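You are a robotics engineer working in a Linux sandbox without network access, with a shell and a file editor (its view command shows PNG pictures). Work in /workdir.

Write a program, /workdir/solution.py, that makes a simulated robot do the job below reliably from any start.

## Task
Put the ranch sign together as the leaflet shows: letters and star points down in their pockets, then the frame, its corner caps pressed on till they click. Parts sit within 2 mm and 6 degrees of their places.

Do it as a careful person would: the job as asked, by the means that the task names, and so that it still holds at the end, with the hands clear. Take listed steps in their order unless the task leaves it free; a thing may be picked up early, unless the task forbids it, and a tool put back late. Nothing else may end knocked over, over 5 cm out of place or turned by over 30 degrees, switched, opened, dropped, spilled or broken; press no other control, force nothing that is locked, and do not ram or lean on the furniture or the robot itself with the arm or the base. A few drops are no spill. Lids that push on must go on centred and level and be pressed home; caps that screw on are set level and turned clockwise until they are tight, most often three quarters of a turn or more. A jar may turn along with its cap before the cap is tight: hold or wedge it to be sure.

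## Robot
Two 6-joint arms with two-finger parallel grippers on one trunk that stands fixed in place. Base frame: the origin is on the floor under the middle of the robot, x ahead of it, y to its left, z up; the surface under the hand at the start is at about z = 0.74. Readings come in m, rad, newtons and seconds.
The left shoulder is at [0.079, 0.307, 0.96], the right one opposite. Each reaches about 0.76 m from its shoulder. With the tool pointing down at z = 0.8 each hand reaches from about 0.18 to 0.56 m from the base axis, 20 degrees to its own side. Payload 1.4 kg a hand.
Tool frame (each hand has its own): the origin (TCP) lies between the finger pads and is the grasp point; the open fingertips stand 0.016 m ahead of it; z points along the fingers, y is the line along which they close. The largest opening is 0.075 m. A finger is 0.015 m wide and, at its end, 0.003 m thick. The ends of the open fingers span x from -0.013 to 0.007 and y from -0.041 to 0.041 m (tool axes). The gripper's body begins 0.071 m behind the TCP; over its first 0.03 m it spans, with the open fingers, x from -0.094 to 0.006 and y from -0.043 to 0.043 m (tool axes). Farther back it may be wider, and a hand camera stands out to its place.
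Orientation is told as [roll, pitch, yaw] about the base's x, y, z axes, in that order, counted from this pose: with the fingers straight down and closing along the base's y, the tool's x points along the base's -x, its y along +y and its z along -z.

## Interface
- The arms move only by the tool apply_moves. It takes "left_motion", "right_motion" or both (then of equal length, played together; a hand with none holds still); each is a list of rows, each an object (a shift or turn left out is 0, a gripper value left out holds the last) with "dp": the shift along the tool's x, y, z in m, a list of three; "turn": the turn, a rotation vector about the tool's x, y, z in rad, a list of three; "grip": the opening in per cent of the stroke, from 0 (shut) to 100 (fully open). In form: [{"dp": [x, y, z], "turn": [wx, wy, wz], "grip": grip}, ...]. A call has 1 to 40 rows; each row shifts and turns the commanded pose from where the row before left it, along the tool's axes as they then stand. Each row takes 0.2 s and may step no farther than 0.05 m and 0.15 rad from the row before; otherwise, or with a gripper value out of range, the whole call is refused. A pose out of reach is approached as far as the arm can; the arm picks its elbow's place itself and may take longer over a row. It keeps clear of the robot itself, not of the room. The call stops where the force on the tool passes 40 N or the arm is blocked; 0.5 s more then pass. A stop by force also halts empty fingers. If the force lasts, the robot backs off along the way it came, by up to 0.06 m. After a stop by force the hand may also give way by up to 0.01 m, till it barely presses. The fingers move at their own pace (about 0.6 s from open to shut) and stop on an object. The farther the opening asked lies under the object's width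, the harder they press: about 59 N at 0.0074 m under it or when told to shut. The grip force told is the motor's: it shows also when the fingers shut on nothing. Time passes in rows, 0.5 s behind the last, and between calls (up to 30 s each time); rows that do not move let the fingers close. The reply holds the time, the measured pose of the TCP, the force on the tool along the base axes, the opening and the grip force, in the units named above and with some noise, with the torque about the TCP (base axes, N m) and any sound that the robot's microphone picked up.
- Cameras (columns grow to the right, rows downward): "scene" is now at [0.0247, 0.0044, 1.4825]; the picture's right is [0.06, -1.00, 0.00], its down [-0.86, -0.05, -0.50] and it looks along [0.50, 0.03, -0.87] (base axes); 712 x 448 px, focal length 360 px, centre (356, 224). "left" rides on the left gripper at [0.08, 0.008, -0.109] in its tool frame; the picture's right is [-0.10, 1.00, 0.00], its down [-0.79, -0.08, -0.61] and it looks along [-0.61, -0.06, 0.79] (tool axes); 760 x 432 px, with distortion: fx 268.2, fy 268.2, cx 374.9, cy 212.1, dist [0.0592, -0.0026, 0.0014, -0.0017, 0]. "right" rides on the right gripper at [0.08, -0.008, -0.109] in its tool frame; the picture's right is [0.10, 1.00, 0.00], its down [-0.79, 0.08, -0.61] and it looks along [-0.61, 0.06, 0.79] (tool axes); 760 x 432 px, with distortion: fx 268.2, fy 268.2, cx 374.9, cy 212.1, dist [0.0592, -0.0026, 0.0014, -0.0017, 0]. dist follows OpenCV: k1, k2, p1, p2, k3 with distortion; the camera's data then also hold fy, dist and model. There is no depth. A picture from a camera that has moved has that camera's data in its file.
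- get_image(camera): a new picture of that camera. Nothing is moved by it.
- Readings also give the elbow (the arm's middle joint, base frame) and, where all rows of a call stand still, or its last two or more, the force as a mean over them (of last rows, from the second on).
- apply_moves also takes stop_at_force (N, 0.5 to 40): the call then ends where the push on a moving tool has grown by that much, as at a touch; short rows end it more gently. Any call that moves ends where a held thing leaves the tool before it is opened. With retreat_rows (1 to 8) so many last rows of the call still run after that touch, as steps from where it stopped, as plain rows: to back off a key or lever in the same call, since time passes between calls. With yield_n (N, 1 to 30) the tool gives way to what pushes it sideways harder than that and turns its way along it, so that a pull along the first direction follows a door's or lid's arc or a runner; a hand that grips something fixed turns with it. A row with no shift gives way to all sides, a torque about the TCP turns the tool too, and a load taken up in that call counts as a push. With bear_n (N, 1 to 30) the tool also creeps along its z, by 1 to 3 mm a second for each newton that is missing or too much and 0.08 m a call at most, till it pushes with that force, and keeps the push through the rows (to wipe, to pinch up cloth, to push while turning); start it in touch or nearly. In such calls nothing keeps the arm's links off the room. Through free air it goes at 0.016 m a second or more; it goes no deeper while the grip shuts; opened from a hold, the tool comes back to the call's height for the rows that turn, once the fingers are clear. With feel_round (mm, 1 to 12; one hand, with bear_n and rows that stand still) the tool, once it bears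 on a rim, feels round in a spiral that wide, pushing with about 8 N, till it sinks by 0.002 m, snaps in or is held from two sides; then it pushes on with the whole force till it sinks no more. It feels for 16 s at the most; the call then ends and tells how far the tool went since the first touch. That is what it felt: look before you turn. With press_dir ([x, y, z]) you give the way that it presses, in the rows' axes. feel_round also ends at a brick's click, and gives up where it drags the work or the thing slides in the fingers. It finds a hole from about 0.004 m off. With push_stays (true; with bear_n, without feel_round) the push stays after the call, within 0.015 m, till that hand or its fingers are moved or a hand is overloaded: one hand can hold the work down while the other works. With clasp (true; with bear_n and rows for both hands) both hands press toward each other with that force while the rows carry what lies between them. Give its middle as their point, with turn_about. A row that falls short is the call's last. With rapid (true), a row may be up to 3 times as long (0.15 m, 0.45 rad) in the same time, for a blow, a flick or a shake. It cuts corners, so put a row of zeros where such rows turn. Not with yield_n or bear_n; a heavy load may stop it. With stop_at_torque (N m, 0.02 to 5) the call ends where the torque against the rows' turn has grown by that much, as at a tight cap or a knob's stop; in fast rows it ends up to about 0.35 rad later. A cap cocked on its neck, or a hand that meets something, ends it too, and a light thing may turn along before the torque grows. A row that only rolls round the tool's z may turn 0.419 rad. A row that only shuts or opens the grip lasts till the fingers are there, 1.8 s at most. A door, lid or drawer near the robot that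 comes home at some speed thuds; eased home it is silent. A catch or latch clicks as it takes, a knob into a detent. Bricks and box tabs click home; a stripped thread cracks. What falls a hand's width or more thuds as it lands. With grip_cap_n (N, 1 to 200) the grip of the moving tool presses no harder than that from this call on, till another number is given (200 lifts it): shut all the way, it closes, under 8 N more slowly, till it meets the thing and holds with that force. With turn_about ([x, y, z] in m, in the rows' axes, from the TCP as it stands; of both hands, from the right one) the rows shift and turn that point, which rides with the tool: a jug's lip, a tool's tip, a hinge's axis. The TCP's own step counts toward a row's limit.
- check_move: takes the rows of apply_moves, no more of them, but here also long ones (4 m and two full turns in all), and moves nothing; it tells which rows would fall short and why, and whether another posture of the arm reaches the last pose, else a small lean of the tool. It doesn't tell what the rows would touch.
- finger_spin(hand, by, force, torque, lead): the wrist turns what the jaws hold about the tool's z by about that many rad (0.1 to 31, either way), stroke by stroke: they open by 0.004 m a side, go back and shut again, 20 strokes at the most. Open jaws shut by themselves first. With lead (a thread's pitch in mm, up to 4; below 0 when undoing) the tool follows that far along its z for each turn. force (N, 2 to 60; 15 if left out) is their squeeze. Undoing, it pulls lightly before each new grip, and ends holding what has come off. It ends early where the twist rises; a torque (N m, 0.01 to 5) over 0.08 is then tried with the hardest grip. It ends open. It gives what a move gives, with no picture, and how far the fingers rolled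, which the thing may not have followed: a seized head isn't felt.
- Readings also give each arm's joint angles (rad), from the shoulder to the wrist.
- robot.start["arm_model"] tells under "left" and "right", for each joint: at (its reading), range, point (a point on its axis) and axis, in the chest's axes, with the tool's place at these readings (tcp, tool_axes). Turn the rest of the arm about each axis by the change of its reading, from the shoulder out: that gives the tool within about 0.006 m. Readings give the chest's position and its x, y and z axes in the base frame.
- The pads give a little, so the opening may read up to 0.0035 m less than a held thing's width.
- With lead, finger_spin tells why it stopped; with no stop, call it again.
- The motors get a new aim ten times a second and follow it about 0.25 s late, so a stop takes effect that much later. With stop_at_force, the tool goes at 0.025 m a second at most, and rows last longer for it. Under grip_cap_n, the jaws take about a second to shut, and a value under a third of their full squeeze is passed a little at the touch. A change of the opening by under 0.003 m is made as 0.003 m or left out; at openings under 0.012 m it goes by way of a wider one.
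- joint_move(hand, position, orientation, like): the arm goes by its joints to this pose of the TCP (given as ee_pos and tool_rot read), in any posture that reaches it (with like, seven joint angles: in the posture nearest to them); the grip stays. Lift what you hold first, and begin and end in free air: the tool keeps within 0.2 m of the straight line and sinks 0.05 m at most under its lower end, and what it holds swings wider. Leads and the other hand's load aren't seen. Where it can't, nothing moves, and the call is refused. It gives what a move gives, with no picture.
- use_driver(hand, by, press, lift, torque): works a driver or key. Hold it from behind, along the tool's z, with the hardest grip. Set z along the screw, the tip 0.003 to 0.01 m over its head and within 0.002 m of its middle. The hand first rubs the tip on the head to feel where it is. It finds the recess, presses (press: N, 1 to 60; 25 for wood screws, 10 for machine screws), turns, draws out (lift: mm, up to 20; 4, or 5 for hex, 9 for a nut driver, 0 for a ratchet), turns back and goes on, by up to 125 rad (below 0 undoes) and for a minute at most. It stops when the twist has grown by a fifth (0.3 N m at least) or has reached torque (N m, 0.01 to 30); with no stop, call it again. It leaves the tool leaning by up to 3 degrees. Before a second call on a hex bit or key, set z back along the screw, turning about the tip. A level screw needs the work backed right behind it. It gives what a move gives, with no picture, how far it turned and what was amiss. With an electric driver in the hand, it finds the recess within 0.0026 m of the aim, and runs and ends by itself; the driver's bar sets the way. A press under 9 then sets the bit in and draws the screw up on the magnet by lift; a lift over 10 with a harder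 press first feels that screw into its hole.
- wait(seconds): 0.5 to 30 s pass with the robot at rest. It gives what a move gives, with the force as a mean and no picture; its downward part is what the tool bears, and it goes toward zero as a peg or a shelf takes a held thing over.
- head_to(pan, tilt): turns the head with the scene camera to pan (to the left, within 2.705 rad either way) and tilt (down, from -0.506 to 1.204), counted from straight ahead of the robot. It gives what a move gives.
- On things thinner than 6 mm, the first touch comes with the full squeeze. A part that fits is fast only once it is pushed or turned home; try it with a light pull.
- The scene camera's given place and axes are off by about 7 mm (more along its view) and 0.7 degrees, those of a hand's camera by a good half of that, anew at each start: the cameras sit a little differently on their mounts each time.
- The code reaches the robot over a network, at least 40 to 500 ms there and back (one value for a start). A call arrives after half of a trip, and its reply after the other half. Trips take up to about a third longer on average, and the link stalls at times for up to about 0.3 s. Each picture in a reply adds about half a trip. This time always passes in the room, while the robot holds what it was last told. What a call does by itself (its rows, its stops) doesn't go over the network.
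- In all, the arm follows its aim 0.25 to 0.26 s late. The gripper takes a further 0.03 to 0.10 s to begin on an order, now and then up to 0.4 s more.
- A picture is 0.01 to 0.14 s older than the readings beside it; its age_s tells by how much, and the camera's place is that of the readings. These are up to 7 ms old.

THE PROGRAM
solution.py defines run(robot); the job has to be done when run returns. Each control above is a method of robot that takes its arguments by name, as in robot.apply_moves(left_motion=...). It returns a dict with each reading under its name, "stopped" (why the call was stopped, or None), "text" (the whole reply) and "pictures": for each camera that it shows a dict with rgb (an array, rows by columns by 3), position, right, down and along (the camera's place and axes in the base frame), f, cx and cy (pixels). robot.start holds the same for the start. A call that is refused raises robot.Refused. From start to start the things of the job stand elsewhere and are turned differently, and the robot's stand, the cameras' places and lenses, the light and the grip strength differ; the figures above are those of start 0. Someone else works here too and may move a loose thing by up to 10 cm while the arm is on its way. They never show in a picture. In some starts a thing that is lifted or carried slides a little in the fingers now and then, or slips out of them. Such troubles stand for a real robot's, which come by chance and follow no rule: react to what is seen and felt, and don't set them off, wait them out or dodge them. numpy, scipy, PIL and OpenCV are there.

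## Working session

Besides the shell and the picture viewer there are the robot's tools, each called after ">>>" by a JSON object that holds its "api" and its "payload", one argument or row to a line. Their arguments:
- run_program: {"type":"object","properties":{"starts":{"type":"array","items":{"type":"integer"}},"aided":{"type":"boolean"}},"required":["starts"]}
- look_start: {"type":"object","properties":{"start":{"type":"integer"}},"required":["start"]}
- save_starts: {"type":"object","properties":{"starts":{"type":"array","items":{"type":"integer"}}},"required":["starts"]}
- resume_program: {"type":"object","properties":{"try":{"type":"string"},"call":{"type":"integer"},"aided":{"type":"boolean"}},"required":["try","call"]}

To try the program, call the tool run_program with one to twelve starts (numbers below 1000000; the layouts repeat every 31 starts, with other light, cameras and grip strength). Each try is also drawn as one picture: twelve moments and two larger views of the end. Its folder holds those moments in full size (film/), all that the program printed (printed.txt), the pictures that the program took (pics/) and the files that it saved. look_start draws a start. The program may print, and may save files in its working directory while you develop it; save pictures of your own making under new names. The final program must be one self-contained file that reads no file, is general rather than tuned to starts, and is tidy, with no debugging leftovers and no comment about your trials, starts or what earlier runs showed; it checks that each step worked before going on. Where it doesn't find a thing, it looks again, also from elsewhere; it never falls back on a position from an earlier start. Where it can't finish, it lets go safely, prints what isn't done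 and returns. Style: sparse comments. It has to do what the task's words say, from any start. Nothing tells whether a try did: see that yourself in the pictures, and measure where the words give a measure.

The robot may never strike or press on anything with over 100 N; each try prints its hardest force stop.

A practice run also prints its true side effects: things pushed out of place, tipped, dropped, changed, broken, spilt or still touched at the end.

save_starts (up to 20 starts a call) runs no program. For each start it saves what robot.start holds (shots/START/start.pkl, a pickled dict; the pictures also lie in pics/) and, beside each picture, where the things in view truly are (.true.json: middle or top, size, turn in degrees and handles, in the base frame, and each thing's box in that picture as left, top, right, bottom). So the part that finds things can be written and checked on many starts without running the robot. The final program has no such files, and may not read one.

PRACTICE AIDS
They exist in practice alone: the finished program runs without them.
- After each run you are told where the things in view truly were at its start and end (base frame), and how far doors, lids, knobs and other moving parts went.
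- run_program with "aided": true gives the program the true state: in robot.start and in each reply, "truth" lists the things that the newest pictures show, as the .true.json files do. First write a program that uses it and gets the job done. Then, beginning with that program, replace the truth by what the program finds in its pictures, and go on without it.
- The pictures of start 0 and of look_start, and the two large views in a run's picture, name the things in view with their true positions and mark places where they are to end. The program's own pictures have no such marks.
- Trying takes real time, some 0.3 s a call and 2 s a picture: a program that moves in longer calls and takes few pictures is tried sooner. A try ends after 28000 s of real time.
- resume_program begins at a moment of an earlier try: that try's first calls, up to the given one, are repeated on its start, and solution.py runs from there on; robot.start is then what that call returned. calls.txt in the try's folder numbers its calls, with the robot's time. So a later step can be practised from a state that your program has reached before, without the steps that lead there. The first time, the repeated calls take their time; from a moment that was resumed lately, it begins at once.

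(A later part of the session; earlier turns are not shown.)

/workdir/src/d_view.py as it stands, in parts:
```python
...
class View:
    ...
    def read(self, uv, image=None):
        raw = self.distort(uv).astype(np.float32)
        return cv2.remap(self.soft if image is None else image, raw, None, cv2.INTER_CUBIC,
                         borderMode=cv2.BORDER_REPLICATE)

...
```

>>> {"api": "run_program", "payload": {
  "starts": [31,35,43,55,44,59],
  "aided": true
}}

```text
start 31: the program ran to its end; ended at 752 s after 355 calls; force stops 0; side effects: ranch point3 on the floor; picture: runs/015_start31/film.png
truly, at the start (base frame, m): wooden r letter middle [0.388, -0.305, 0.749], turned -28.0 degrees; wooden a letter middle [0.414, -0.158, 0.749], turned 118.0 degrees; wooden n letter middle [0.496, -0.222, 0.749], turned 176.0 degrees; wooden c letter middle [0.298, 0.012, 0.749], turned -97.0 degrees; wooden h letter middle [0.301, -0.388, 0.749], turned 150.0 degrees; star point middle [0.457, -0.311, 0.751], turned -25.0 degrees; star point middle [0.548, -0.117, 0.751], turned -91.0 degrees; star point middle [0.667, -0.356, 0.751], turned 26.0 degrees; star point middle [0.335, -0.142, 0.751], turned -59.0 degrees; star point middle [0.688, -0.119, 0.751], turned 162.0 degrees; short frame rail middle [0.525, 0.33, 0.748], turned 180.0 degrees; long frame rail middle [0.531, 0.471, 0.748], turned 7.0 degrees; short frame rail middle [0.501, 0.373, 0.748], turned 1.0 degrees; long frame rail middle [0.551, 0.616, 0.748], turned -162.0 degrees; corner cap middle [0.672, 0.037, 0.748], turned 157.0 degrees; corner cap middle [0.493, -0.39, 0.748], turned 66.0 degrees
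truly, at the end (base frame, m): wooden r letter middle [0.43, 0.202, 0.762], turned -90.0 degrees; wooden a letter middle [0.431, 0.151, 0.762], turned -90.0 degrees; wooden n letter middle [0.431, 0.1, 0.762], turned 90.0 degrees; wooden c letter middle [0.431, 0.05, 0.762], turned -90.0 degrees; wooden h letter middle [0.431, -0.002, 0.762], turned -90.0 degrees; star point middle [0.543, 0.101, 0.764], turned -91.0 degrees; star point middle [0.524, 0.128, 0.764], turned -18.0 degrees; star point middle [0.523, 0.073, 0.764], turned -162.0 degrees; star point middle [0.766, -0.049, 0.751], turned 82.0 degrees; short frame rail middle [0.484, 0.25, 0.766], turned -180.0 degrees; long frame rail middle [0.381, 0.101, 0.766], turned -90.0 degrees; short frame rail middle [0.485, -0.048, 0.766], turned 0.0 degrees; long frame rail middle [0.587, 0.101, 0.766], turned 90.0 degrees; corner cap middle [0.381, 0.249, 0.783], turned 107.0 degrees; corner cap middle [0.587, 0.25, 0.783], turned 166.0 degrees; corner cap middle [0.382, -0.049, 0.783], turned 163.0 degrees

start 35: the program ran to its end; ended at 865 s after 355 calls; force stops 0; side effects: none; picture: runs/015_start35/film.png
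truly, at the start (base frame, m): wooden r letter middle [0.269, -0.348, 0.749], turned 151.0 degrees; wooden a letter middle [0.413, -0.239, 0.749], turned -121.0 degrees; wooden n letter middle [0.472, -0.329, 0.749], turned -98.0 degrees; wooden c letter middle [0.215, 0.017, 0.749], turned -126.0 degrees; wooden h letter middle [0.264, -0.436, 0.749], turned 36.0 degrees; star point middle [0.231, -0.191, 0.751], turned 19.0 degrees; star point middle [0.599, -0.331, 0.751], turned 28.0 degrees; star point middle [0.299, -0.186, 0.751], turned 167.0 degrees; star point middle [0.371, -0.371, 0.751], turned 23.0 degrees; star point middle [0.486, -0.189, 0.751], turned -79.0 degrees; short frame rail middle [0.315, 0.286, 0.748], turned 6.0 degrees; long frame rail middle [0.389, 0.387, 0.748], turned 1.0 degrees; short frame rail middle [0.396, 0.538, 0.748], turned -171.0 degrees; long frame rail middle [0.37, 0.443, 0.748], turned -3.0 degrees; corner cap middle [0.397, -0.174, 0.748], turned -173.0 degrees; corner cap middle [0.298, -0.269, 0.748], turned 117.0 degrees
truly, at the end (base frame, m): wooden r letter middle [0.331, 0.152, 0.762], turned -90.0 degrees; wooden a letter middle [0.331, 0.101, 0.762], turned -90.0 degrees; wooden n letter middle [0.331, 0.05, 0.762], turned -89.0 degrees; wooden c letter middle [0.331, 0.0, 0.762], turned -90.0 degrees; wooden h letter middle [0.332, -0.051, 0.762], turned 90.0 degrees; star point middle [0.444, 0.051, 0.764], turned -89.0 degrees; star point middle [0.392, 0.034, 0.764], turned 127.0 degrees; star point middle [0.392, 0.068, 0.764], turned 54.0 degrees; star point middle [0.424, 0.023, 0.764], turned -162.0 degrees; star point middle [0.424, 0.078, 0.764], turned -18.0 degrees; short frame rail middle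 [0.385, 0.2, 0.766], turned 0.0 degrees; long frame rail middle [0.488, 0.051, 0.766], turned -90.0 degrees; short frame rail middle [0.386, -0.098, 0.766], turned -180.0 degrees; long frame rail middle [0.282, 0.05, 0.766], turned -90.0 degrees; corner cap middle [0.283, -0.099, 0.783], turned 127.0 degrees; corner cap middle [0.489, -0.098, 0.783], turned 36.0 degrees

start 43: the program ran to its end; ended at 1672 s after 653 calls; force stops 1, the hardest at 47 N; side effects: none; picture: runs/015_start43/film.png
truly, at the start (base frame, m): wooden r letter middle [0.305, -0.273, 0.749], turned -92.0 degrees; wooden a letter middle [0.338, -0.483, 0.749], turned 158.0 degrees; wooden n letter middle [0.462, -0.192, 0.749], turned -87.0 degrees; wooden c letter middle [0.346, -0.188, 0.749], turned -102.0 degrees; wooden h letter middle [0.301, -0.35, 0.749], turned 72.0 degrees; star point middle [0.268, -0.185, 0.751], turned 10.0 degrees; star point middle [0.212, -0.16, 0.751], turned -117.0 degrees; star point middle [0.426, -0.295, 0.751], turned 27.0 degrees; star point middle [0.538, -0.143, 0.751], turned -5.0 degrees; star point middle [0.585, -0.398, 0.751], turned -2.0 degrees; short frame rail middle [0.231, 0.169, 0.748], turned -98.0 degrees; long frame rail middle [0.375, 0.394, 0.748], turned 1.0 degrees; short frame rail middle [0.478, 0.325, 0.748], turned 14.0 degrees; long frame rail middle [0.43, 0.462, 0.748], turned 6.0 degrees; corner cap middle [0.674, -0.258, 0.748], turned 166.0 degrees; corner cap middle [0.191, -0.278, 0.748], turned 161.0 degrees
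truly, at the end (base frame, m): wooden r letter middle [0.338, 0.134, 0.767], turned -108.0 degrees; wooden a letter middle [0.332, 0.101, 0.762], turned -90.0 degrees; wooden n letter middle [0.332, 0.051, 0.762], turned -90.0 degrees; wooden c letter middle [0.332, 0.0, 0.762], turned -90.0 degrees; wooden h letter middle [0.332, -0.051, 0.762], turned 90.0 degrees; star point middle [0.425, 0.078, 0.764], turned -18.0 degrees; star point middle [0.445, 0.051, 0.764], turned -90.0 degrees; star point middle [0.425, 0.023, 0.764], turned -162.0 degrees; star point middle [0.392, 0.067, 0.764], turned 54.0 degrees; star point middle [0.392, 0.034, 0.764], turned 126.0 degrees; short frame rail middle [0.386, -0.098, 0.766], turned -180.0 degrees; long frame rail middle [0.489, 0.051, 0.766], turned -90.0 degrees; short frame rail middle [0.385, 0.2, 0.766], turned 0.0 degrees; long frame rail middle [0.283, 0.051, 0.766], turned -90.0 degrees; corner cap middle [0.198, 0.251, 0.748], turned -136.0 degrees; corner cap middle [0.489, -0.098, 0.783], turned 70.0 degrees

start 55: the program ran to its end; ended at 1053 s after 434 calls; force stops 0; side effects: none; picture: runs/015_start55/film.png
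truly, at the start (base frame, m): wooden r letter middle [0.29, -0.453, 0.749], turned 78.0 degrees; wooden a letter middle [0.41, -0.236, 0.749], turned -71.0 degrees; wooden n letter middle [0.396, -0.405, 0.749], turned 97.0 degrees; wooden c letter middle [0.227, -0.319, 0.749], turned 155.0 degrees; wooden h letter middle [0.25, -0.539, 0.749], turned -115.0 degrees; star point middle [0.599, -0.313, 0.751], turned -116.0 degrees; star point middle [0.348, -0.522, 0.751], turned -155.0 degrees; star point middle [0.325, -0.285, 0.751], turned -105.0 degrees; star point middle [0.219, -0.147, 0.751], turned 145.0 degrees; star point middle [0.311, -0.347, 0.751], turned -173.0 degrees; short frame rail middle [0.289, 0.219, 0.748], turned 175.0 degrees; long frame rail middle [0.385, 0.352, 0.748], turned 1.0 degrees; short frame rail middle [0.346, 0.298, 0.748], turned -1.0 degrees; long frame rail middle [0.414, 0.459, 0.748], turned 5.0 degrees; corner cap middle [0.533, -0.298, 0.748], turned 154.0 degrees; corner cap middle [0.549, -0.049, 0.748], turned 112.0 degrees
truly, at the end (base frame, m): wooden r letter middle [0.331, 0.102, 0.762], turned -90.0 degrees; wooden a letter middle [0.331, 0.051, 0.762], turned -90.0 degrees; wooden n letter middle [0.331, 0.0, 0.762], turned 90.0 degrees; wooden c letter middle [0.331, -0.051, 0.762], turned -90.0 degrees; wooden h letter middle [0.33, -0.102, 0.762], turned -90.0 degrees; star point middle [0.513, -0.313, 0.748], turned 98.0 degrees; star point middle [0.348, -0.522, 0.751], turned -155.0 degrees; star point middle [0.443, 0.0, 0.764], turned -89.0 degrees; star point middle [0.424, -0.028, 0.764], turned -162.0 degrees; star point middle [0.424, 0.027, 0.764], turned -17.0 degrees; short frame rail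 middle [0.386, 0.149, 0.766], turned 180.0 degrees; long frame rail middle [0.282, 0.0, 0.766], turned -90.0 degrees; short frame rail middle [0.384, -0.149, 0.766], turned 0.0 degrees; long frame rail middle [0.488, -0.001, 0.766], turned -90.0 degrees; corner cap middle [0.488, -0.15, 0.783], turned -117.0 degrees; corner cap middle [0.283, 0.149, 0.783], turned 160.0 degrees

start 44: the program ran to its end; ended at 1219 s after 507 calls; force stops 0; side effects: none; picture: runs/015_start44/film.png
truly, at the start (base frame, m): wooden r letter middle [0.236, -0.293, 0.749], turned 59.0 degrees; wooden a letter middle [0.329, -0.245, 0.749], turned -71.0 degrees; wooden n letter middle [0.347, -0.432, 0.749], turned -73.0 degrees; wooden c letter middle [0.502, -0.392, 0.749], turned 34.0 degrees; wooden h letter middle [0.226, -0.416, 0.749], turned 179.0 degrees; star point middle [0.583, -0.411, 0.751], turned 113.0 degrees; star point middle [0.259, -0.2, 0.751], turned -22.0 degrees; star point middle [0.204, -0.085, 0.751], turned 47.0 degrees; star point middle [0.548, -0.24, 0.751], turned 171.0 degrees; star point middle [0.496, -0.173, 0.751], turned 62.0 degrees; short frame rail middle [0.374, 0.279, 0.748], turned 177.0 degrees; long frame rail middle [0.448, 0.428, 0.748], turned 4.0 degrees; short frame rail middle [0.473, 0.349, 0.748], turned -4.0 degrees; long frame rail middle [0.513, 0.538, 0.748], turned -20.0 degrees; corner cap middle [0.389, -0.193, 0.748], turned 16.0 degrees; corner cap middle [0.305, -0.343, 0.748], turned -99.0 degrees
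truly, at the end (base frame, m): wooden r letter middle [0.33, 0.152, 0.762], turned -90.0 degrees; wooden a letter middle [0.331, 0.102, 0.762], turned -90.0 degrees; wooden n letter middle [0.331, 0.05, 0.762], turned -90.0 degrees; wooden c letter middle [0.33, 0.0, 0.762], turned -90.0 degrees; wooden h letter middle [0.33, -0.051, 0.762], turned -90.0 degrees; star point middle [0.406, -0.049, 0.769], turned -150.0 degrees; star point middle [0.423, 0.023, 0.764], turned -162.0 degrees; star point middle [0.391, 0.068, 0.764], turned 54.0 degrees; star point middle [0.444, 0.05, 0.764], turned -89.0 degrees; star point middle [0.392, 0.033, 0.764], turned 126.0 degrees; short frame rail middle [0.384, 0.2, 0.766], turned -180.0 degrees; long frame rail middle [0.487, 0.051, 0.766], turned -90.0 degrees; short frame rail middle [0.384, -0.098, 0.766], turned 0.0 degrees; long frame rail middle [0.281, 0.051, 0.766], turned -90.0 degrees; corner cap middle [0.282, -0.099, 0.783], turned -54.0 degrees; corner cap middle [0.282, 0.199, 0.783], turned -150.0 degrees

start 59: the program ran to its end; ended at 1026 s after 437 calls; force stops 0; side effects: none; picture: runs/015_start59/film.png
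truly, at the start (base frame, m): wooden r letter middle [0.409, -0.521, 0.749], turned 55.0 degrees; wooden a letter middle [0.461, -0.255, 0.749], turned -14.0 degrees; wooden n letter middle [0.632, -0.501, 0.749], turned 86.0 degrees; wooden c letter middle [0.544, -0.331, 0.749], turned -22.0 degrees; wooden h letter middle [0.339, -0.297, 0.749], turned -7.0 degrees; star point middle [0.535, -0.503, 0.751], turned 79.0 degrees; star point middle [0.373, -0.384, 0.751], turned -95.0 degrees; star point middle [0.564, -0.256, 0.751], turned 47.0 degrees; star point middle [0.64, -0.306, 0.751], turned -131.0 degrees; star point middle [0.596, -0.191, 0.751], turned 15.0 degrees; short frame rail middle [0.444, 0.232, 0.748], turned 4.0 degrees; long frame rail middle [0.466, 0.353, 0.748], turned 3.0 degrees; short frame rail middle [0.437, 0.296, 0.748], turned 178.0 degrees; long frame rail middle [0.406, 0.502, 0.748], turned -156.0 degrees; corner cap middle [0.475, -0.401, 0.748], turned 89.0 degrees; corner cap middle [0.366, -0.433, 0.748], turned 65.0 degrees
truly, at the end (base frame, m): wooden r letter middle [0.38, 0.102, 0.762], turned -90.0 degrees; wooden a letter middle [0.38, 0.051, 0.762], turned -90.0 degrees; wooden n letter middle [0.38, -0.001, 0.762], turned 90.0 degrees; wooden c letter middle [0.38, -0.051, 0.762], turned -90.0 degrees; wooden h letter middle [0.38, -0.102, 0.762], turned 90.0 degrees; star point middle [0.382, -0.251, 0.748], turned 129.0 degrees; star point middle [0.44, 0.017, 0.764], turned 54.0 degrees; star point middle [0.441, -0.017, 0.764], turned 126.0 degrees; star point middle [0.493, 0.0, 0.764], turned -90.0 degrees; star point middle [0.473, -0.027, 0.764], turned -162.0 degrees; short frame rail middle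 [0.434, 0.149, 0.766], turned 0.0 degrees; long frame rail middle [0.331, 0.0, 0.766], turned -90.0 degrees; short frame rail middle [0.434, -0.149, 0.766], turned -180.0 degrees; long frame rail middle [0.537, 0.0, 0.766], turned 90.0 degrees; corner cap middle [0.331, -0.149, 0.783], turned 9.0 degrees; corner cap middle [0.331, 0.149, 0.783], turned -126.0 degrees
```

```bash
cd /workdir; cat > dev/sm.py <<'E'
import sys,re,glob
for run in sorted(glob.glob('/workdir/runs/'+sys.argv[1])):
    s=open(run+'/out.txt').read(); print('==',run[14:])
    s=re.sub(r'\[[^\]]*\]|\([-\d. ]+\)','',s)
    s=re.sub(r'#\d+ |\b[bph][01]\.\d\d[/|]?[\d.]* |\bd\d+\.\d |miss |end |w-[\d.]+|down |-> |lean |\(via[^)]*\)|HEARD snap|calibrated \w+ \d|TRUTH |tilt 0\b','',s)
    s=re.sub(r'\n\s+(try|LEFT)',r' \1',s); s=re.sub(r'\n\s*(s\d)',r' \1',s); s=re.sub(r'\n\s*\n',' ',s); s=re.sub(r'\n ',' ',s); s=re.sub(' +',' ',s)
    s=re.sub(r's(\d\.\d\d)/\d+ off ',r's\1/',s).replace('star point','st').replace(' rail','').replace('left','L').replace('right','R').replace('to None','relay').replace('try ','t').replace('True','T').replace('False','F')
    print(s[:int(sys.argv[2]) if len(sys.argv)>2 else 6000])
E
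python dev/sm.py '015_start[35][1559]'
```

```text
== 015_start31
look 18 2 T 
3 R R 0 relay 36 R L 0 to 0 t0 s0.79/0.6 HOME s0.77/0.3 LEFT T z0.762 
75 A R 10 relay 
TROUBLE the part isn't where it was
look 18 2 T 
86 A R 10 relay 104 A L 0 to 0 t0 s0.76/0.5 HOME s0.82/0.5 LEFT T z0.762 
136 N R 20 to 0 t1 s0.69/0.6 HOME s0.84/0.6 LEFT T z0.762 
168 C L 0 to 0 t0 s0.77/0.5 HOME s0.80/0.4 LEFT T z0.762 
198 H R 0 to 0 t3 s0.67/1.0 HOME s0.79/0.4 LEFT T z0.762 
228 st R 20 relay 248 st L 0 to 1 (resync ) t0 s0.41/1.0 HOME s0.74/0.7 LEFT T z0.764 
278 st L 20 to 0 HEARD thud 
HEARD thud 
TROUBLE the fingers didn't close on the part
look 17 2 T 
296 st R 46 relay TROUBLE the fingers didn't close on the part
look 17 2 T 
310 st R 0 relay 332 st L 10 to 0 t0 s0.41/1.6 FAIL t0 s0.39/0.9 HOME s0.75/1.4 LEFT T z0.764 
373 st R 41 relay 401 st L 10 to 4 (resync ) t0 s0.50/1.6 FAIL t0 s0.45/1.4 HOME s0.66/1.4 LEFT T z0.764 
442 short L 0 to 1 t0 HOME s0.90/0.8 LEFT T z0.766 
478 short L 10 to 0 t0 HOME s0.92/1.6 LEFT F z0.766 
511 long L 0 to 1 t0 HOME s0.82/1.1 LEFT T z0.766 
540 long L 20 to 0 t0 HOME s0.95/6.9 LEFT F z0.770 tilt 5
571 cap L 41 relay 593 cap L 0 to 0 t0 HOME s0.77/0.6 LEFT T z0.783 
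615 cap R 0 to 1 t0 HOME s1.00/0.5 LEFT T z0.783 
649 cap R 28 to 2 t0 FAIL t0 HOME s0.86/0.7 LEFT T 
699 cap R 0 relay 718 cap L 0 to 3 t1 HOME s0.89/0.6 LEFT T z0.783 real 1073 cpu 29 clock 752.2

== 015_start35
look 18 5 T 
4 R R -15 to 0 t2 s0.58/1.0 HOME s0.83/0.7 LEFT T z0.762 
46 A R 0 to 0 t3 s0.67/0.7 HOME s0.75/0.6 LEFT T z0.762 
79 N R 0 to 0 t0 s0.66/0.5 HOME s0.71/0.5 LEFT T z0.762 
105 C R 41 relay 126 C R 0 to 0 t0 s0.62/0.7 HOME s0.66/0.7 LEFT T z0.762 
152 H R 0 to 0 t0 s0.71/0.5 HOME s0.79/0.6 LEFT T z0.762 
179 st R 0 to 2 t0 s0.72/0.6 HOME s0.87/0.8 LEFT T z0.764 
205 st R 20 to 1 TROUBLE the fingers didn't close on the part
look 18 4 T 
218 st R 10 to 1 t0 s0.35/1.1 HOME s0.66/1.5 LEFT T z0.764 
243 st R 10 to 0 t0 s0.38/0.4 HOME s0.67/0.8 LEFT T z0.764 
270 st R 10 to 4 t0 s0.41/1.2 HOME s0.60/0.7 LEFT T z0.764 
297 st R 20 relay 318 st L 20 to 3 t0 s0.35/0.5 HOME s0.64/1.3 LEFT T z0.764 
358 short L 0 to 1 t0 HOME s0.91/1.0 LEFT T z0.766 
400 short L 10 to 0 t0 FAIL t0 FAIL t0 FAIL t0 FAIL TROUBLE the part doesn't go in look 18 4 T 
507 short L 20 to 0 t0 HOME s0.93/1.9 LEFT F z0.766 
550 long L 0 to 0 t0 FAIL t0 HOME s0.95/1.4 LEFT T z0.766 
602 long L 0 to 1 t0 FAIL t0 FAIL t0 FAIL t0 HOME s0.78/0.6 LEFT T z0.766 
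716 cap R 0 to 1 t1 HOME s1.00/1.3 LEFT T z0.783 
745 cap R 0 to 2 t1 HOME s0.95/0.5 LEFT T z0.783 
771 cap R 20 to 0 t0 HOME s0.67/0.8 LEFT T 
800 cap R 0 relay 824 cap L 0 to 3 t0 HOME s0.87/0.5 LEFT T real 1402 cpu 30 clock 864.4

== 015_start55
look 18 3 T 
4 R R 10 to 0 t2 s0.66/0.5 HOME s0.80/0.8 LEFT T z0.762 
48 A R 0 to 0 t0 s0.68/0.3 HOME s0.82/0.4 LEFT T z0.762 
73 N R 0 to 0 t0 s0.67/1.0 HOME s0.72/0.6 LEFT T z0.762 
99 C R -30 to 0 t3 s0.69/0.9 HOME s0.81/0.6 LEFT T z0.762 
125 H R 0 to 0 t0 s0.72/0.6 HOME s0.83/0.9 LEFT T z0.762 
152 st R -15 to 4 t0 s0.37/0.4 HOME s0.47/0.5 LEFT T z0.764 
176 st R 10 to 0 t0 s0.34/0.6 HOME s0.64/1.1 LEFT T z0.764 
202 st R 10 to 1 t0 s0.38/1.5 FAIL t0 s0.30/1.7 FAIL t0 s0.37/1.8 FAIL t0 s0.32/1.3 HOME s0.44/1.4 LEFT T z0.764 
265 st R 20 to 2 t0 s0.30/1.5 FAIL t0 s0.28/1.0 FAIL t0 s0.27/1.2 FAIL t0 s0.29/1.1 FAIL TROUBLE the part doesn't go in
look 18 3 T 
342 st R 28 to 2 TROUBLE the fingers didn't close on the part
look 18 3 T 
358 st R 10 to 2 
TROUBLE the part isn't where it was
look 18 3 T 
368 st R 0 to 2 
TROUBLE the part isn't where it was
look 18 3 T 
379 st R 10 to 2 
TROUBLE the part isn't where it was
look 18 3 T 
390 st R 0 to 2 
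TROUBLE the part isn't where it was
look 18 3 T 
401 st R 10 to 3 
TROUBLE the part isn't where it was
look 18 3 T 
410 st R 20 relay 
TROUBLE the part isn't where it was
look 18 3 T 
419 st R 10 relay 
TROUBLE the part isn't where it was
look 18 3 T 
428 st R 20 to 2 
TROUBLE the part isn't where it was
look 18 3 T 
439 st R 28 relay 
TROUBLE the part isn't where it was
look 18 3 T 
448 st R 0 relay 
TROUBLE the part isn't where it was
look 18 3 T 
456 st R 20 to 3 
TROUBLE the part isn't where it was
look 18 3 T 
465 short L -15 to 1 t0 FAIL t0 
TROUBLE the part doesn't show between the fingers
look 18 3 T 
526 short L -15 to 1 t0 FAIL t0 FAIL t0 FAIL t0 FAIL TROUBLE the part doesn't go in
look 18 4 T 
629 short L -30 to 1 t0 FAIL t0 FAIL t0 FAIL t0 FAIL TROUBLE the part doesn't go in
look 18 4 T 
733 short L -30 to 1 t0 FAIL t0 HOME s0.85/1.1 LEFT T z0.766 
782 short L 10 to 0 t2 HOME s0.94/1.7 LEFT F z0.766 
824 long L 0 to 1 t0 HOME s0.82/1.4 LEFT T z0.766 
856 long L 0 to 0 t0 HOME s0.90/2.3 LEFT F z0.766 
887 cap R -15 to 0 t1 FAIL t0 HOME s1.00/0.9 LEFT T z0.783 
939 cap R 0 to 1 t1 HOME s0.95/0.7 LEFT T 
971 cap R 0 to 2 t0 HOME s0.91/0.6 LEFT T z0.783 
997 cap R 28 relay 1017 cap L 0 to 3 t0 HOME s0.70/0.4 LEFT T real 1619 cpu 42 clock 1052.7

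== 015_start59
look 18 2 T 
4 R R 20 to 0 t2 s0.73/0.9 HOME s0.80/1.0 LEFT T z0.762 
53 A R 0 to 0 t3 s0.67/0.7 HOME s0.81/0.8 LEFT T z0.762 
80 N R 28 to 0 t0 s0.66/0.5 HOME s0.85/1.4 LEFT T z0.762 
109 C R 0 to 0 t0 s0.72/0.5 HOME s0.75/0.5 LEFT T z0.762 
137 H R 0 to 0 t0 s0.71/1.0 HOME s0.86/0.9 LEFT T z0.762 
166 st R -15 to 4 t0 s0.59/0.8 HOME s0.72/0.7 LEFT T z0.764 
196 st R 20 to 3 
TROUBLE the part isn't where it was
look 18 2 T 
203 st R 28 to 3 t0 s0.24/0.9 FAIL t0 s0.22/0.7 FAIL t0 s0.22/0.6 FAIL t0 s0.22/0.7 FAIL TROUBLE the part doesn't go in
look 18 2 T 
276 st R 35 to 3 t0 s0.19/1.0 FAIL t0 s0.21/1.2 FAIL t0 s0.15/0.5 FAIL t0 s0.19/1.1 FAIL TROUBLE the part doesn't go in
look 18 2 T 
347 st R 20 to 3 t0 s0.29/0.8 FAIL t0 s0.28/0.8 FAIL t0 s0.26/0.8 FAIL t0 s0.24/0.9 FAIL TROUBLE the part doesn't go in
look 18 2 T 
418 st R 28 to 3 t0 s0.31/1.0 HOME s0.74/1.4 LEFT T z0.764 
443 st R 28 to 0 t0 s0.40/1.5 FAIL t0 s0.40/2.0 FAIL t0 s0.34/1.7 FAIL t0 s0.36/1.6 FAIL TROUBLE the part doesn't go in
look 18 2 T 
513 st R 35 to 0 t0 s0.37/1.2 HOME s0.77/1.2 LEFT T z0.764 
538 st R 0 to 2 t0 s0.39/0.9 HOME s0.54/1.3 LEFT T z0.764 
565 st R 20 relay 586 st R 20 to 1 TROUBLE the fingers didn't close on the part
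look 18 2 T 
602 st R 20 to 1 
TROUBLE the part isn't where it was
look 18 2 T 
609 st R 28 to 1 
TROUBLE the part isn't where it was
look 18 2 T 
620 st R 10 to 1 
TROUBLE the part isn't where it was
look 18 2 T 
627 st R 10 to 1 
TROUBLE the part isn't where it was
look 18 2 T 
636 st R 20 to 1 
TROUBLE the part isn't where it was
look 18 2 T 
646 short L 0 to 1 t0 HOME s0.89/1.8 LEFT F z0.766 
694 short L 28 to 0 t0 HOME s0.96/2.0 LEFT F z0.766 
736 long L 0 to 1 t0 HOME s0.80/0.5 LEFT T z0.766 
768 long L 20 to 0 t0 HOME s0.95/6.3 LEFT F z0.770 tilt 4
800 cap R 0 to 1 t1 HOME s0.83/0.8 LEFT T z0.783 
831 cap R 0 to 2 t1 FAIL t0 FAIL t1 FAIL t0 HOME s0.81/0.8 LEFT T 
938 cap R -15 to 0 t1 HOME s0.78/0.4 LEFT T z0.783 
966 cap R 0 relay 990 cap L 0 to 3 t1 HOME s0.75/0.1 LEFT T real 1539 cpu 39 clock 1026.3
```

```bash
cd /workdir; python dev/sm.py '015_start4[34]' 7000 | cut -c1-200; grep -n -B1 -A3 "didn't close" runs/015_start{31,35,55,59}/out.txt | cut -c1-260 | grep -v "^--" | grep -v look | head -40
```

```text
== 015_start43
look 18 4 T 
4 R R 28 to 0 TROUBLE the fingers didn't close on the part
(resync )
look 18 5 T 
31 R R 20 to 0 t2 s0.82/0.8 HOME s0.81/0.8 LEFT T z0.762 
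55 A R 0 to 0 t3 s0.69/0.6 HOME s0.82/0.5 LEFT T z0.762 
80 N R 0 to 0 t0 s0.77/0.4 HOME s0.78/0.3 LEFT T z0.762 
102 C R 0 to 0 t0 s0.52/0.8 HOME s0.56/0.4 LEFT T z0.762 
125 H R 0 to 0 t0 s0.70/0.7 HOME s0.79/0.8 LEFT T z0.762 
148 st R 0 to 4 
TROUBLE the part isn't between the fingers
look 18 3 T 
160 st R 10 to 2 t0 s0.54/1.0 HOME s0.90/0.7 LEFT T z0.764 
185 st R 20 to 1 t0 s0.34/1.4 HOME s0.70/1.7 LEFT F z0.764 
208 st R -30 relay 225 st L 10 to 0 t0 s0.44/1.7 FAIL t0 s0.45/1.4 HOME s0.70/1.3 LEFT T z0.764 
278 st R 10 to 4 t0 s0.35/0.7 HOME s0.69/0.6 LEFT T z0.764 
308 st R 10 to 3 t0 s0.36/1.4 HOME s0.73/1.1 LEFT T z0.764 
336 short R 0 to 0 t0 FAIL t0 HOME s0.91/2.2 LEFT F z0.766 
381 short L 0 to 1 t0 HOME s0.84/1.2 LEFT T z0.766 
418 long L 0 to 0 t0 HOME s0.82/1.0 LEFT T z0.766 
445 long L 0 to 1 t0 FAIL t0 FAIL t0 FAIL t0 HOME s0.79/3.3 LEFT F z0.770 tilt 4
552 cap R 0 to 1 t1 FAIL t0 FAIL t1 FAIL t0 HOME s1.00/1.2 LEFT T 
645 cap R -30 to 2 t1 HOME s0.74/0.4 LEFT T z0.783 
671 cap R 35 to 0 t0 FAIL t1 STOP stopped in row 6 (R hand): the arm was blocked; the commanded pose is now the measured one TROUBLE stopped in row 6 (R hand): the arm was blocked; the commanded pose 
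HEARD thud (resync )
look 17 3 T 
718 cap R -15 to 0 t1 FAIL t1 FAIL t1 FAIL t1 FAIL TROUBLE the part doesn't go in
look 17 3 T 
820 cap R 20 to 0 t0 FAIL t0 FAIL t0 FAIL t0 FAIL TROUBLE the part doesn't go in
look 17 3 T 
923 cap R 28 to 0 t0 FAIL t0 FAIL t0 FAIL t0 FAIL TROUBLE the part doesn't go in
look 17 3 T 
1026 cap R -30 to 0 t1 FAIL t0 FAIL t1 FAIL t0 FAIL TROUBLE the part doesn't go in
look 17 4 T 
1129 cap R -15 to 0 t1 FAIL t1 FAIL t1 FAIL t1 FAIL TROUBLE the part doesn't go in
look 17 4 T 
1232 cap R 20 to 0 t0 FAIL t0 FAIL t0 FAIL t0 FAIL TROUBLE the part doesn't go in
look 17 4 T 
1334 cap R 0 relay 1354 cap L 0 to 0 t0 FAIL t1 FAIL t0 FAIL t1 FAIL TROUBLE the part doesn't go in
look 17 3 T 
1466 cap L 10 to 0 t0 FAIL t1 FAIL t0 FAIL t1 FAIL TROUBLE the part doesn't go in
look 17 3 T 
1572 cap L -15 to 0 t0 FAIL t1 FAIL t0 FAIL t1 (resync ) FAIL TROUBLE the part doesn't go in
STOP stopped in row 16 (L hand): the force on the tool passed its limit at 47 N (the readings are from after the stop); the commanded pose is now the me
HEARD pop (resync )
look 17 3 T real 4102 cpu 59 clock 1671.4

== 015_start44
look 18 3 T 
4 R R -30 to 0 t2 s0.79/1.1 HOME s0.97/0.7 LEFT T z0.762 
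51 A R 0 to 0 t3 s0.66/0.7 HOME s0.81/0.8 LEFT T z0.762 
79 N R 0 to 0 t1 s0.73/0.5 HOME s0.74/0.4 LEFT T z0.762 
106 C R 0 relay 128 C R 0 to 0 t0 s0.62/1.0 HOME s0.60/0.3 LEFT T z0.762 
154 H R 0 to 0 t0 s0.74/0.7 HOME s0.81/0.9 LEFT T z0.762 
183 st R -30 to 2 t0 s0.81/0.5 HOME s0.96/0.3 LEFT T z0.764 
208 st R 20 to 3 t0 s0.30/1.0 HOME s0.64/1.0 LEFT T z0.764 
233 st R 0 to 4 t0 s0.60/1.7 FAIL t0 s0.57/1.7 FAIL t0 s0.61/1.7 FAIL t0 s0.58/1.7 FAIL TROUBLE the part doesn't go in
look 18 3 T 
308 st R -15 to 4 t0 s0.58/0.3 HOME s0.80/0.8 LEFT T z0.764 
336 st R 20 to 0 t0 s0.36/1.2 HOME s0.65/1.1 LEFT T z0.764 
363 st R 20 relay 
TROUBLE the part isn't between the fingers
look 18 3 T 
374 st R 28 relay 395 st R 20 to 1 TROUBLE the fingers didn't close on the part
look 18 3 T 
413 st R 20 to 1 
TROUBLE the part isn't between the fingers
look 18 3 T 
428 st R 28 to 1 TROUBLE the fingers didn't close on the part
look 18 3 T 
443 st R 28 to 1 STOP stopped in row 1 (R hand): the held thing L the tool; the commanded pose is now the measured one TROUBLE stopped in row 1 (R hand): the held thing L the tool; the commanded pose 
look 18 3 T 
459 st R 20 to 1 TROUBLE the fingers didn't close on the part
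look 18 3 T 
475 st R 20 to 1 TROUBLE the fingers didn't close on the part
look 18 3 T 
491 st R 28 to 1 TROUBLE the fingers didn't close on the part
look 18 3 T 
509 st R -15 relay 
TROUBLE the part isn't where it was
look 18 3 T 
521 st R -15 relay 545 short L 0 to 1 t0 HOME s0.93/0.9 LEFT T z0.766 
606 short L 10 to 0 t0 FAIL t0 FAIL t0 FAIL t0 FAIL TROUBLE the part doesn't go in
look 18 3 T 
710 short L 0 to 0 t0 FAIL t2 FAIL t0 FAIL t2 HOME s0.93/1.2 LEFT T z0.766 
817 long L 0 to 0 t0 FAIL t0 FAIL t0 FAIL t0 FAIL TROUBLE the part doesn't go in look 18 3 T 
952 long L 10 to 0 t0 HOME s0.92/1.0 LEFT T z0.766 
991 long L 10 to 1 t0 HOME s0.83/0.5 LEFT T z0.766 
1022 cap R 0 to 1 t1 HOME s0.88/1.0 LEFT T z0.783 
1052 cap R 0 to 2 t1 HOME s0.91/0.5 LEFT T 
1079 cap R -15 to 0 t1 HOME s1.00/1.0 LEFT T z0.783 
1106 cap R 0 relay TROUBLE the part doesn't show between the fingers
look 18 4 T 
1136 cap R 10 relay TROUBLE the part doesn't show between the fingers
look 18 4 T 
1162 cap R 28 relay 1182 cap L 0 to 3 t0 HOME s0.90/0.7 LEFT T real 1733 cpu 44 clock 1219.2

runs/015_start31/out.txt-33-HEARD thud 
runs/015_start31/out.txt:34:TROUBLE the fingers didn't close on the part
runs/015_start31/out.txt-36-296 star point right lean 46 to None #148 b0.85/535 d2.0 p0.82/191 [ 4. -0.9 4.4] #150 p0.53/118 [-0.6 0.6 -0.2] miss [ 0.5 -0. 0.9] w-20.8
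runs/015_start31/out.txt-37-
runs/015_start31/out.txt:38:TROUBLE the fingers didn't close on the part
runs/015_start31/out.txt-40-310 star point right lean 0 to None #156 b0.00/0 p0.87/201 [-0.9 1.8 -1.9] #158 p0.81/240 [-0.4 -0.1 -0.1] miss [-1.5 -0.2 -1.7] w-1.4
runs/015_start31/out.txt-41-#161 b0.70/754 d0.3 h0.65 [ 1.4 0.1 -1.7 0.5 -0.3 0. ] down [0.5 0.1 2.6 0.3 0. 0.1]
runs/015_start35/out.txt-24-
runs/015_start35/out.txt:25:TROUBLE the fingers didn't close on the part
runs/015_start35/out.txt-27-218 star point right lean 10 to 1 #105 b0.81/301 d2.6 p0.89/202 [-1.6 -0.7 1. ] #107 p0.71/190 [-0. -0.1 0.2] miss [-2.3 -0.8 0.4] w-1.6
runs/015_start35/out.txt-28-  try 0 #110 b0.75/1130 d2.7 h0.47|0.48 [-1. -0. 1.4 0.4 -0.8 0.1] end [ 2.1 1.5 0.6 0.4 0. -0.1] #112 b0.75/1151 d2.0 s0.35/88 off 1.1 [ 0.3 1.1 0.2 0.3 -0.5 -0.6] HOME
runs/015_start55/out.txt-39-
runs/015_start55/out.txt:40:TROUBLE the fingers didn't close on the part
runs/015_start55/out.txt-42-358 star point right lean 10 to 2 #165 b0.91/243 d2.3 p0.25/53 [0. 0. 0.] p0.25/52 [0. 0. 0.] 
runs/015_start55/out.txt-43-TROUBLE the part isn't where it was
runs/015_start59/out.txt-68-
runs/015_start59/out.txt:69:TROUBLE the fingers didn't close on the part
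runs/015_start59/out.txt-71-602 star point right lean 20 to 1 #269 b0.64/226 d1.5 p0.19/39 [0. 0. 0.] p0.17/36 [0. 0. 0.] 
runs/015_start59/out.txt-72-TROUBLE the part isn't where it was
```

```bash
cd /workdir; for r in 31 35 55 59 44 43; do echo == $r; grep -h "star point" runs/015_start$r/out.txt | sed -E 's/b[01]\.[0-9]+\/[0-9]+ (d[0-9.]+ )?//; s/star point//' | grep " w" | cut -c1-200; done; cat dev/rp.py
```

```text
== 31
228  right lean 20 to None #114 p0.81/206 [-1.1 -2.2 -0.7] #116 p0.63/185 [-0.6 -0.5 0. ] miss [ 0.6 -0.8 2.7] -> [-0.6 0.3 1. ] w-1.6
278  left lean 20 to 0 #140 p0.71/171 [-0.7 1. 0.5] #142 p0.56/150 [-0. 0.2 0.2] miss [-0. -0.3 0.6] HEARD thud w-20.8
296  right lean 46 to None #148 p0.82/191 [ 4. -0.9 4.4] #150 p0.53/118 [-0.6 0.6 -0.2] miss [ 0.5 -0. 0.9] w-20.8
310  right lean 0 to None #156 p0.87/201 [-0.9 1.8 -1.9] #158 p0.81/240 [-0.4 -0.1 -0.1] miss [-1.5 -0.2 -1.7] w-1.4
332  left lean 10 to 0 #167 p0.67/143 [-0.5 0.7 -0.1] #169 p0.56/141 [-0. -0.1 0.3] miss [-1.1 0.4 1.2] w-1.6
373  right lean 41 to None #185 p0.79/206 [ 0.5 4.8 -4.8] #187 p0.68/167 [ 0.2 -0.1 0.2] miss [1.3 1.1 2.4] -> [ 3.5 -2.1 3.3] w-2.2
== 35
179  right lean 0 to 2 #85 p0.60/130 [ 0.4 -1.1 1.2] #87 p0.55/149 [0.1 0. 0.2] miss [-0.9 -0.6 0.6] w-1.4
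205  right lean 20 to 1 #97 p0.81/194 [-1.7 -0.3 3.2] #99 p0.62/169 [-0. -0.1 -0.1] miss [-0.3 0.9 0.1] w-8.8
218  right lean 10 to 1 #105 p0.89/202 [-1.6 -0.7 1. ] #107 p0.71/190 [-0. -0.1 0.2] miss [-2.3 -0.8 0.4] w-1.6
243  right lean 10 to 0 #117 p0.68/143 [-1.6 1.8 2.9] #119 p0.46/118 [-0. 0.2 0.3] miss [-0.1 -0. -0.4] w-1.6
270  right lean 10 to 4 #129 p0.92/204 [-1. 0.5 -0.1] #131 p0.75/205 [0.2 0.2 0.1] miss [-1. 0.7 1. ] w-1.4
297  right lean 20 to None (via 21 0 ) #141 p0.77/180 [-0.2 -1.2 -2.8] #143 p0.73/199 [ 0. 0.1 -0. ] miss [-1. 1.1 0.6] w-1.6
== 55
152  right lean -15 to 4 #74 p0.52/101 [ 1.5 -0.3 2.5] #76 p0.60/159 [ 0.2 -0.2 0. ] miss [ 1.1 -0.5 1.2] w-1.3
176  right lean 10 to 0 #86 p0.63/142 [-0.6 1.5 0.2] #88 p0.53/151 [-0.3 -0.1 -0.1] miss [-0.5 0.3 -0.9] w-1.6
202  right lean 10 to 1 #98 p0.76/172 [ 1.6 -0. -0.8] #100 p0.69/191 [-0.2 -0.2 -0.1] miss [ 1.1 0.1 -0.2] w-1.6
265  right lean 20 to 2 #125 p0.75/181 [ 0.5 -4.2 -3.3] #127 p0.65/180 [-1.5 -0.1 0. ] miss [ 1.5 -2. -1. ] w-1.6
342  right lean 28 to 2 #155 p0.77/195 [-0.9 -7.3 1.8] #157 p0.66/177 [-0.3 -0.1 -0.1] miss [-0.3 -0.2 2.1] -> [-0.1 3.3 2. ] w-20.8
== 59
166  right lean -15 to 4 #79 p0.53/84 [-2.3 1.3 -0.3] #81 p0.57/119 [-0. 0.2 -0.2] miss [-1.7 1.1 0.2] w-1.4
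203  right lean 28 to 3 #95 p0.75/183 [ 0.7 4.7 -1. ] #97 p0.73/186 [0. 0. 0.1] miss [-1.2 1.1 0.1] w-1.7
276  right lean 35 to 3 #125 p0.73/185 [-0.7 3.7 0.6] #127 p0.61/152 [-0. -0.1 0.2] miss [0.1 0.5 1.8] w-1.7
347  right lean 20 to 3 #155 p0.77/177 [ 1.2 4.1 -0.2] #157 p0.65/175 [-0.1 0.3 0.2] miss [-1.4 0.8 -0.8] w-1.7
418  right lean 28 to 3 #185 p0.72/174 [1.2 4.2 0.1] #187 p0.75/190 [ 0.2 -0. 0.1] miss [-2.2 1.1 -1.6] w-1.7
443  right lean 28 to 0 #197 p0.75/182 [ 1.9 -3.4 2.9] #199 p0.61/157 [-0.2 -0.4 0.1] miss [ 0.8 -0.2 -0.6] w-1.7
513  right lean 35 to 0 #227 p0.75/182 [ 1.9 -7. 1. ] #229 p0.65/162 [-0.3 -0. 0. ] miss [ 0.1 -0.9 0.2] w-1.7
538  right lean 0 to 2 #239 p0.81/171 [ 0.1 -0.1 2.2] #241 p0.68/176 [-0.3 -0. 0.2] miss [ 0.2 -1.3 -0.3] w-1.4
565  right lean 20 to None #251 p0.82/197 [-0.2 5.4 3.3] #253 p0.61/164 [ 0.1 0. -0.1] miss [-0.7 -0.1 -2. ] w-1.4
586  right lean 20 to 1 #261 p0.71/163 [-0.4 1.1 0.3] #263 p0.40/108 [-0.3 0.3 -0.1] miss [ 0.5 -0.2 0.3] w-20.8
== 44
183  right lean -30 to 2 #85 p0.79/135 [-0.8 -1.5 2.3] #87 p0.97/181 [ 0.2 -0.1 0.1] miss [-0.6 0.5 -1.7] w-1.4
208  right lean 20 to 3 #97 p0.86/198 [ 0.5 1.2 -5. ] #99 p0.65/176 [ 0.3 0.2 -0. ] miss [-0.1 0.1 -1.1] w-1.6
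233  right lean 0 to 4 #109 p0.67/138 [-0.8 0.9 1.6] #111 p0.58/147 [-0.4 0.2 0. ] miss [-0.4 -0.2 -1.2] w-1.6
308  right lean -15 to 4 #139 p0.73/115 [-1. 1.2 0.2] #141 p0.55/126 [-0.1 0.1 -0. ] miss [-1.4 2.4 0.1] w-1.6
336  right lean 20 to 0 #151 p0.81/196 [-0.7 2.4 -0.8] #153 p0.65/178 [-0.1 -0.3 -0.2] miss [ 1.9 2.7 -0.7] -> [ 1.5 -1.8 -1.4] w-1.6
374  right lean 28 to None #171 p0.69/165 [0. 2.3 1.1] #173 p0.42/98 [-1.3 0.5 0.1] miss [0.9 1.3 1.1] w-1.6
395  right lean 20 to 1 #181 p0.74/168 [-2.7 2.6 -3.4] #183 p0.46/118 [-0.1 0.4 0.2] miss [-0.3 0.6 -0.3] w-6.0
428  right lean 28 to 1 #195 p0.69/161 [-1.4 2.4 7.1] #197 p0.60/155 [ 0. 0.3 -0.3] miss [-0.8 -0.7 -1.8] w-15.4
459  right lean 20 to 1 #210 p0.69/157 [-1.1 2.7 5.9] #212 p0.44/114 [-0.1 0.2 -0. ] miss [0.7 0.4 0.1] w-17.0
475  right lean 20 to 1 #218 p0.72/166 [-1.4 0.4 0.9] #220 p0.66/182 [-0. 0. -0.1] miss [ 1.7 1.1 -0.2] w-6.2
491  right lean 28 to 1 #226 p0.69/166 [-1.8 2. 4.2] #228 p0.60/151 [-0.1 0. -0.1] miss [ 0.7 -0.5 -2.6] -> [0.4 1.9 2. ] w-16.8
521  right lean -15 to None #240 p0.54/104 [-4.6 1.3 8.2] #242 p0.41/98 [-0.1 0.4 0.1] miss [ 0.8 -2.3 -2.4] -> [ 0.4 1. -1.7] w-1.6
== 43
160  right lean 10 to 2 #91 p0.91/214 [-1.9 0.5 1.4] #93 p0.73/205 [ 0. 0.2 -0.1] miss [-4.2 -1.9 -2.2] -> [1.2 0.2 1.8] w-1.6
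185  right lean 20 to 1 #105 p0.69/161 [-1.1 2.5 2.4] #107 p0.48/133 [-0.1 0.4 0.3] miss [-0.7 -1. 0.4] w-1.7
208  right lean -30 to None #117 p0.68/90 [ 1.3 -2.2 2.6] #119 p0.72/166 [-0.2 -0.3 0.1] miss [ 1.7 -0.6 -0.2] w-1.3
278  right lean 10 to 4 #156 p0.94/209 [-2.4 2.7 4.1] #158 p0.78/216 [0.2 0.2 0.1] miss [-1.5 0.4 0.1] w-1.6
308  right lean 10 to 3 #168 p0.85/193 [ 3.3 -3.1 -2.5] #170 p0.76/212 [-0.8 0.7 -0.1] miss [-2.4 -1.9 -0.9] -> [-0.4 1.3 1.8] w-1.6
from common import *
KN={k.name:k for k in KINDS}
_c={}
def data(run):
    if run not in _c: _c[run]=pickle.load(open(f'/workdir/runs/{run}/log.pkl','rb'))
    return _c[run]
def pic(run,n):
    l=data(run)['log'][n-1]; (c,p),=l['reply']['pictures'].items(); p=dict(p)
    k=sum(l['name']=='get_image' for l in data(run)['log'][:n-1])
    f=sorted((f for f in glob.glob(f'/workdir/runs/{run}/pics/*.png') if '/000_' not in f),key=lambda f:int(f.split('/')[-1].split('_')[0]))[k]; assert f.endswith(c+'.png')
    p['rgb']=cv2.imread(f)[...,::-1]; return p
class FA:
    at=Arm.at
def sight(run,n):
    s=[s for s in data(run)['sights'] if s['n']==n][0]
    b=Bench(s['board'])
    for name,T,place in s['parts']: p=Part(KN[name],T); p.place=place; b.parts.append(p)
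    a=FA(); a.side=s['side']; a.sign=1 if a.side=='left' else -1; a.body=Body(a.sign); a.body.z,a.body.P,a.body.q,a.body.spot=s['z'].copy(),s['P'].copy(),s['q'],s['spot']
    a.width,a.grasp,a.taken=s['width'],s['grasp'],s['taken']; a.held=None if s['held'] is None else b.parts[s['held']]
    v=View(pic(run,n)); a.picture=lambda:v
    return Sight(b,a)
def show(S,scale=1,roi=None): return overlay(S.view,[r[:2] for r in S.expected(S.body.camera())],scale,roi)
if __name__=='__main__':
    t=[]; opt=dict(n=2,scale=.85,roi=None,board=True,hand=True,raw=False); opt.update(eval('dict(%s)'%(sys.argv[2] if len(sys.argv)>2 else '')))
    for run,idx in eval(sys.argv[1]):
        for n in idx:
            S=sight(run,n)
            if opt['board']: S.board()
            if opt['hand'] and S.arm.held: S.in_hand()
            if opt['raw']: t.append(label(overlay(S.view,[],opt['scale'],opt['roi']),f'{run} {n}'))
            t.append(label(show(S,opt['scale'],opt['roi']),f'{run} {n}'))
    save('a',montage(t,opt['n']))
```

```bash
cd /workdir/dev; python rp.py "[('015_start31',[142,150]),('015_start35',[99]),('015_start59',[263]),('015_start44',[183,220])]" "n=4,scale=2,roi=(295,90,455,270),raw=True,board=False"
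```

```text
(no output)
```

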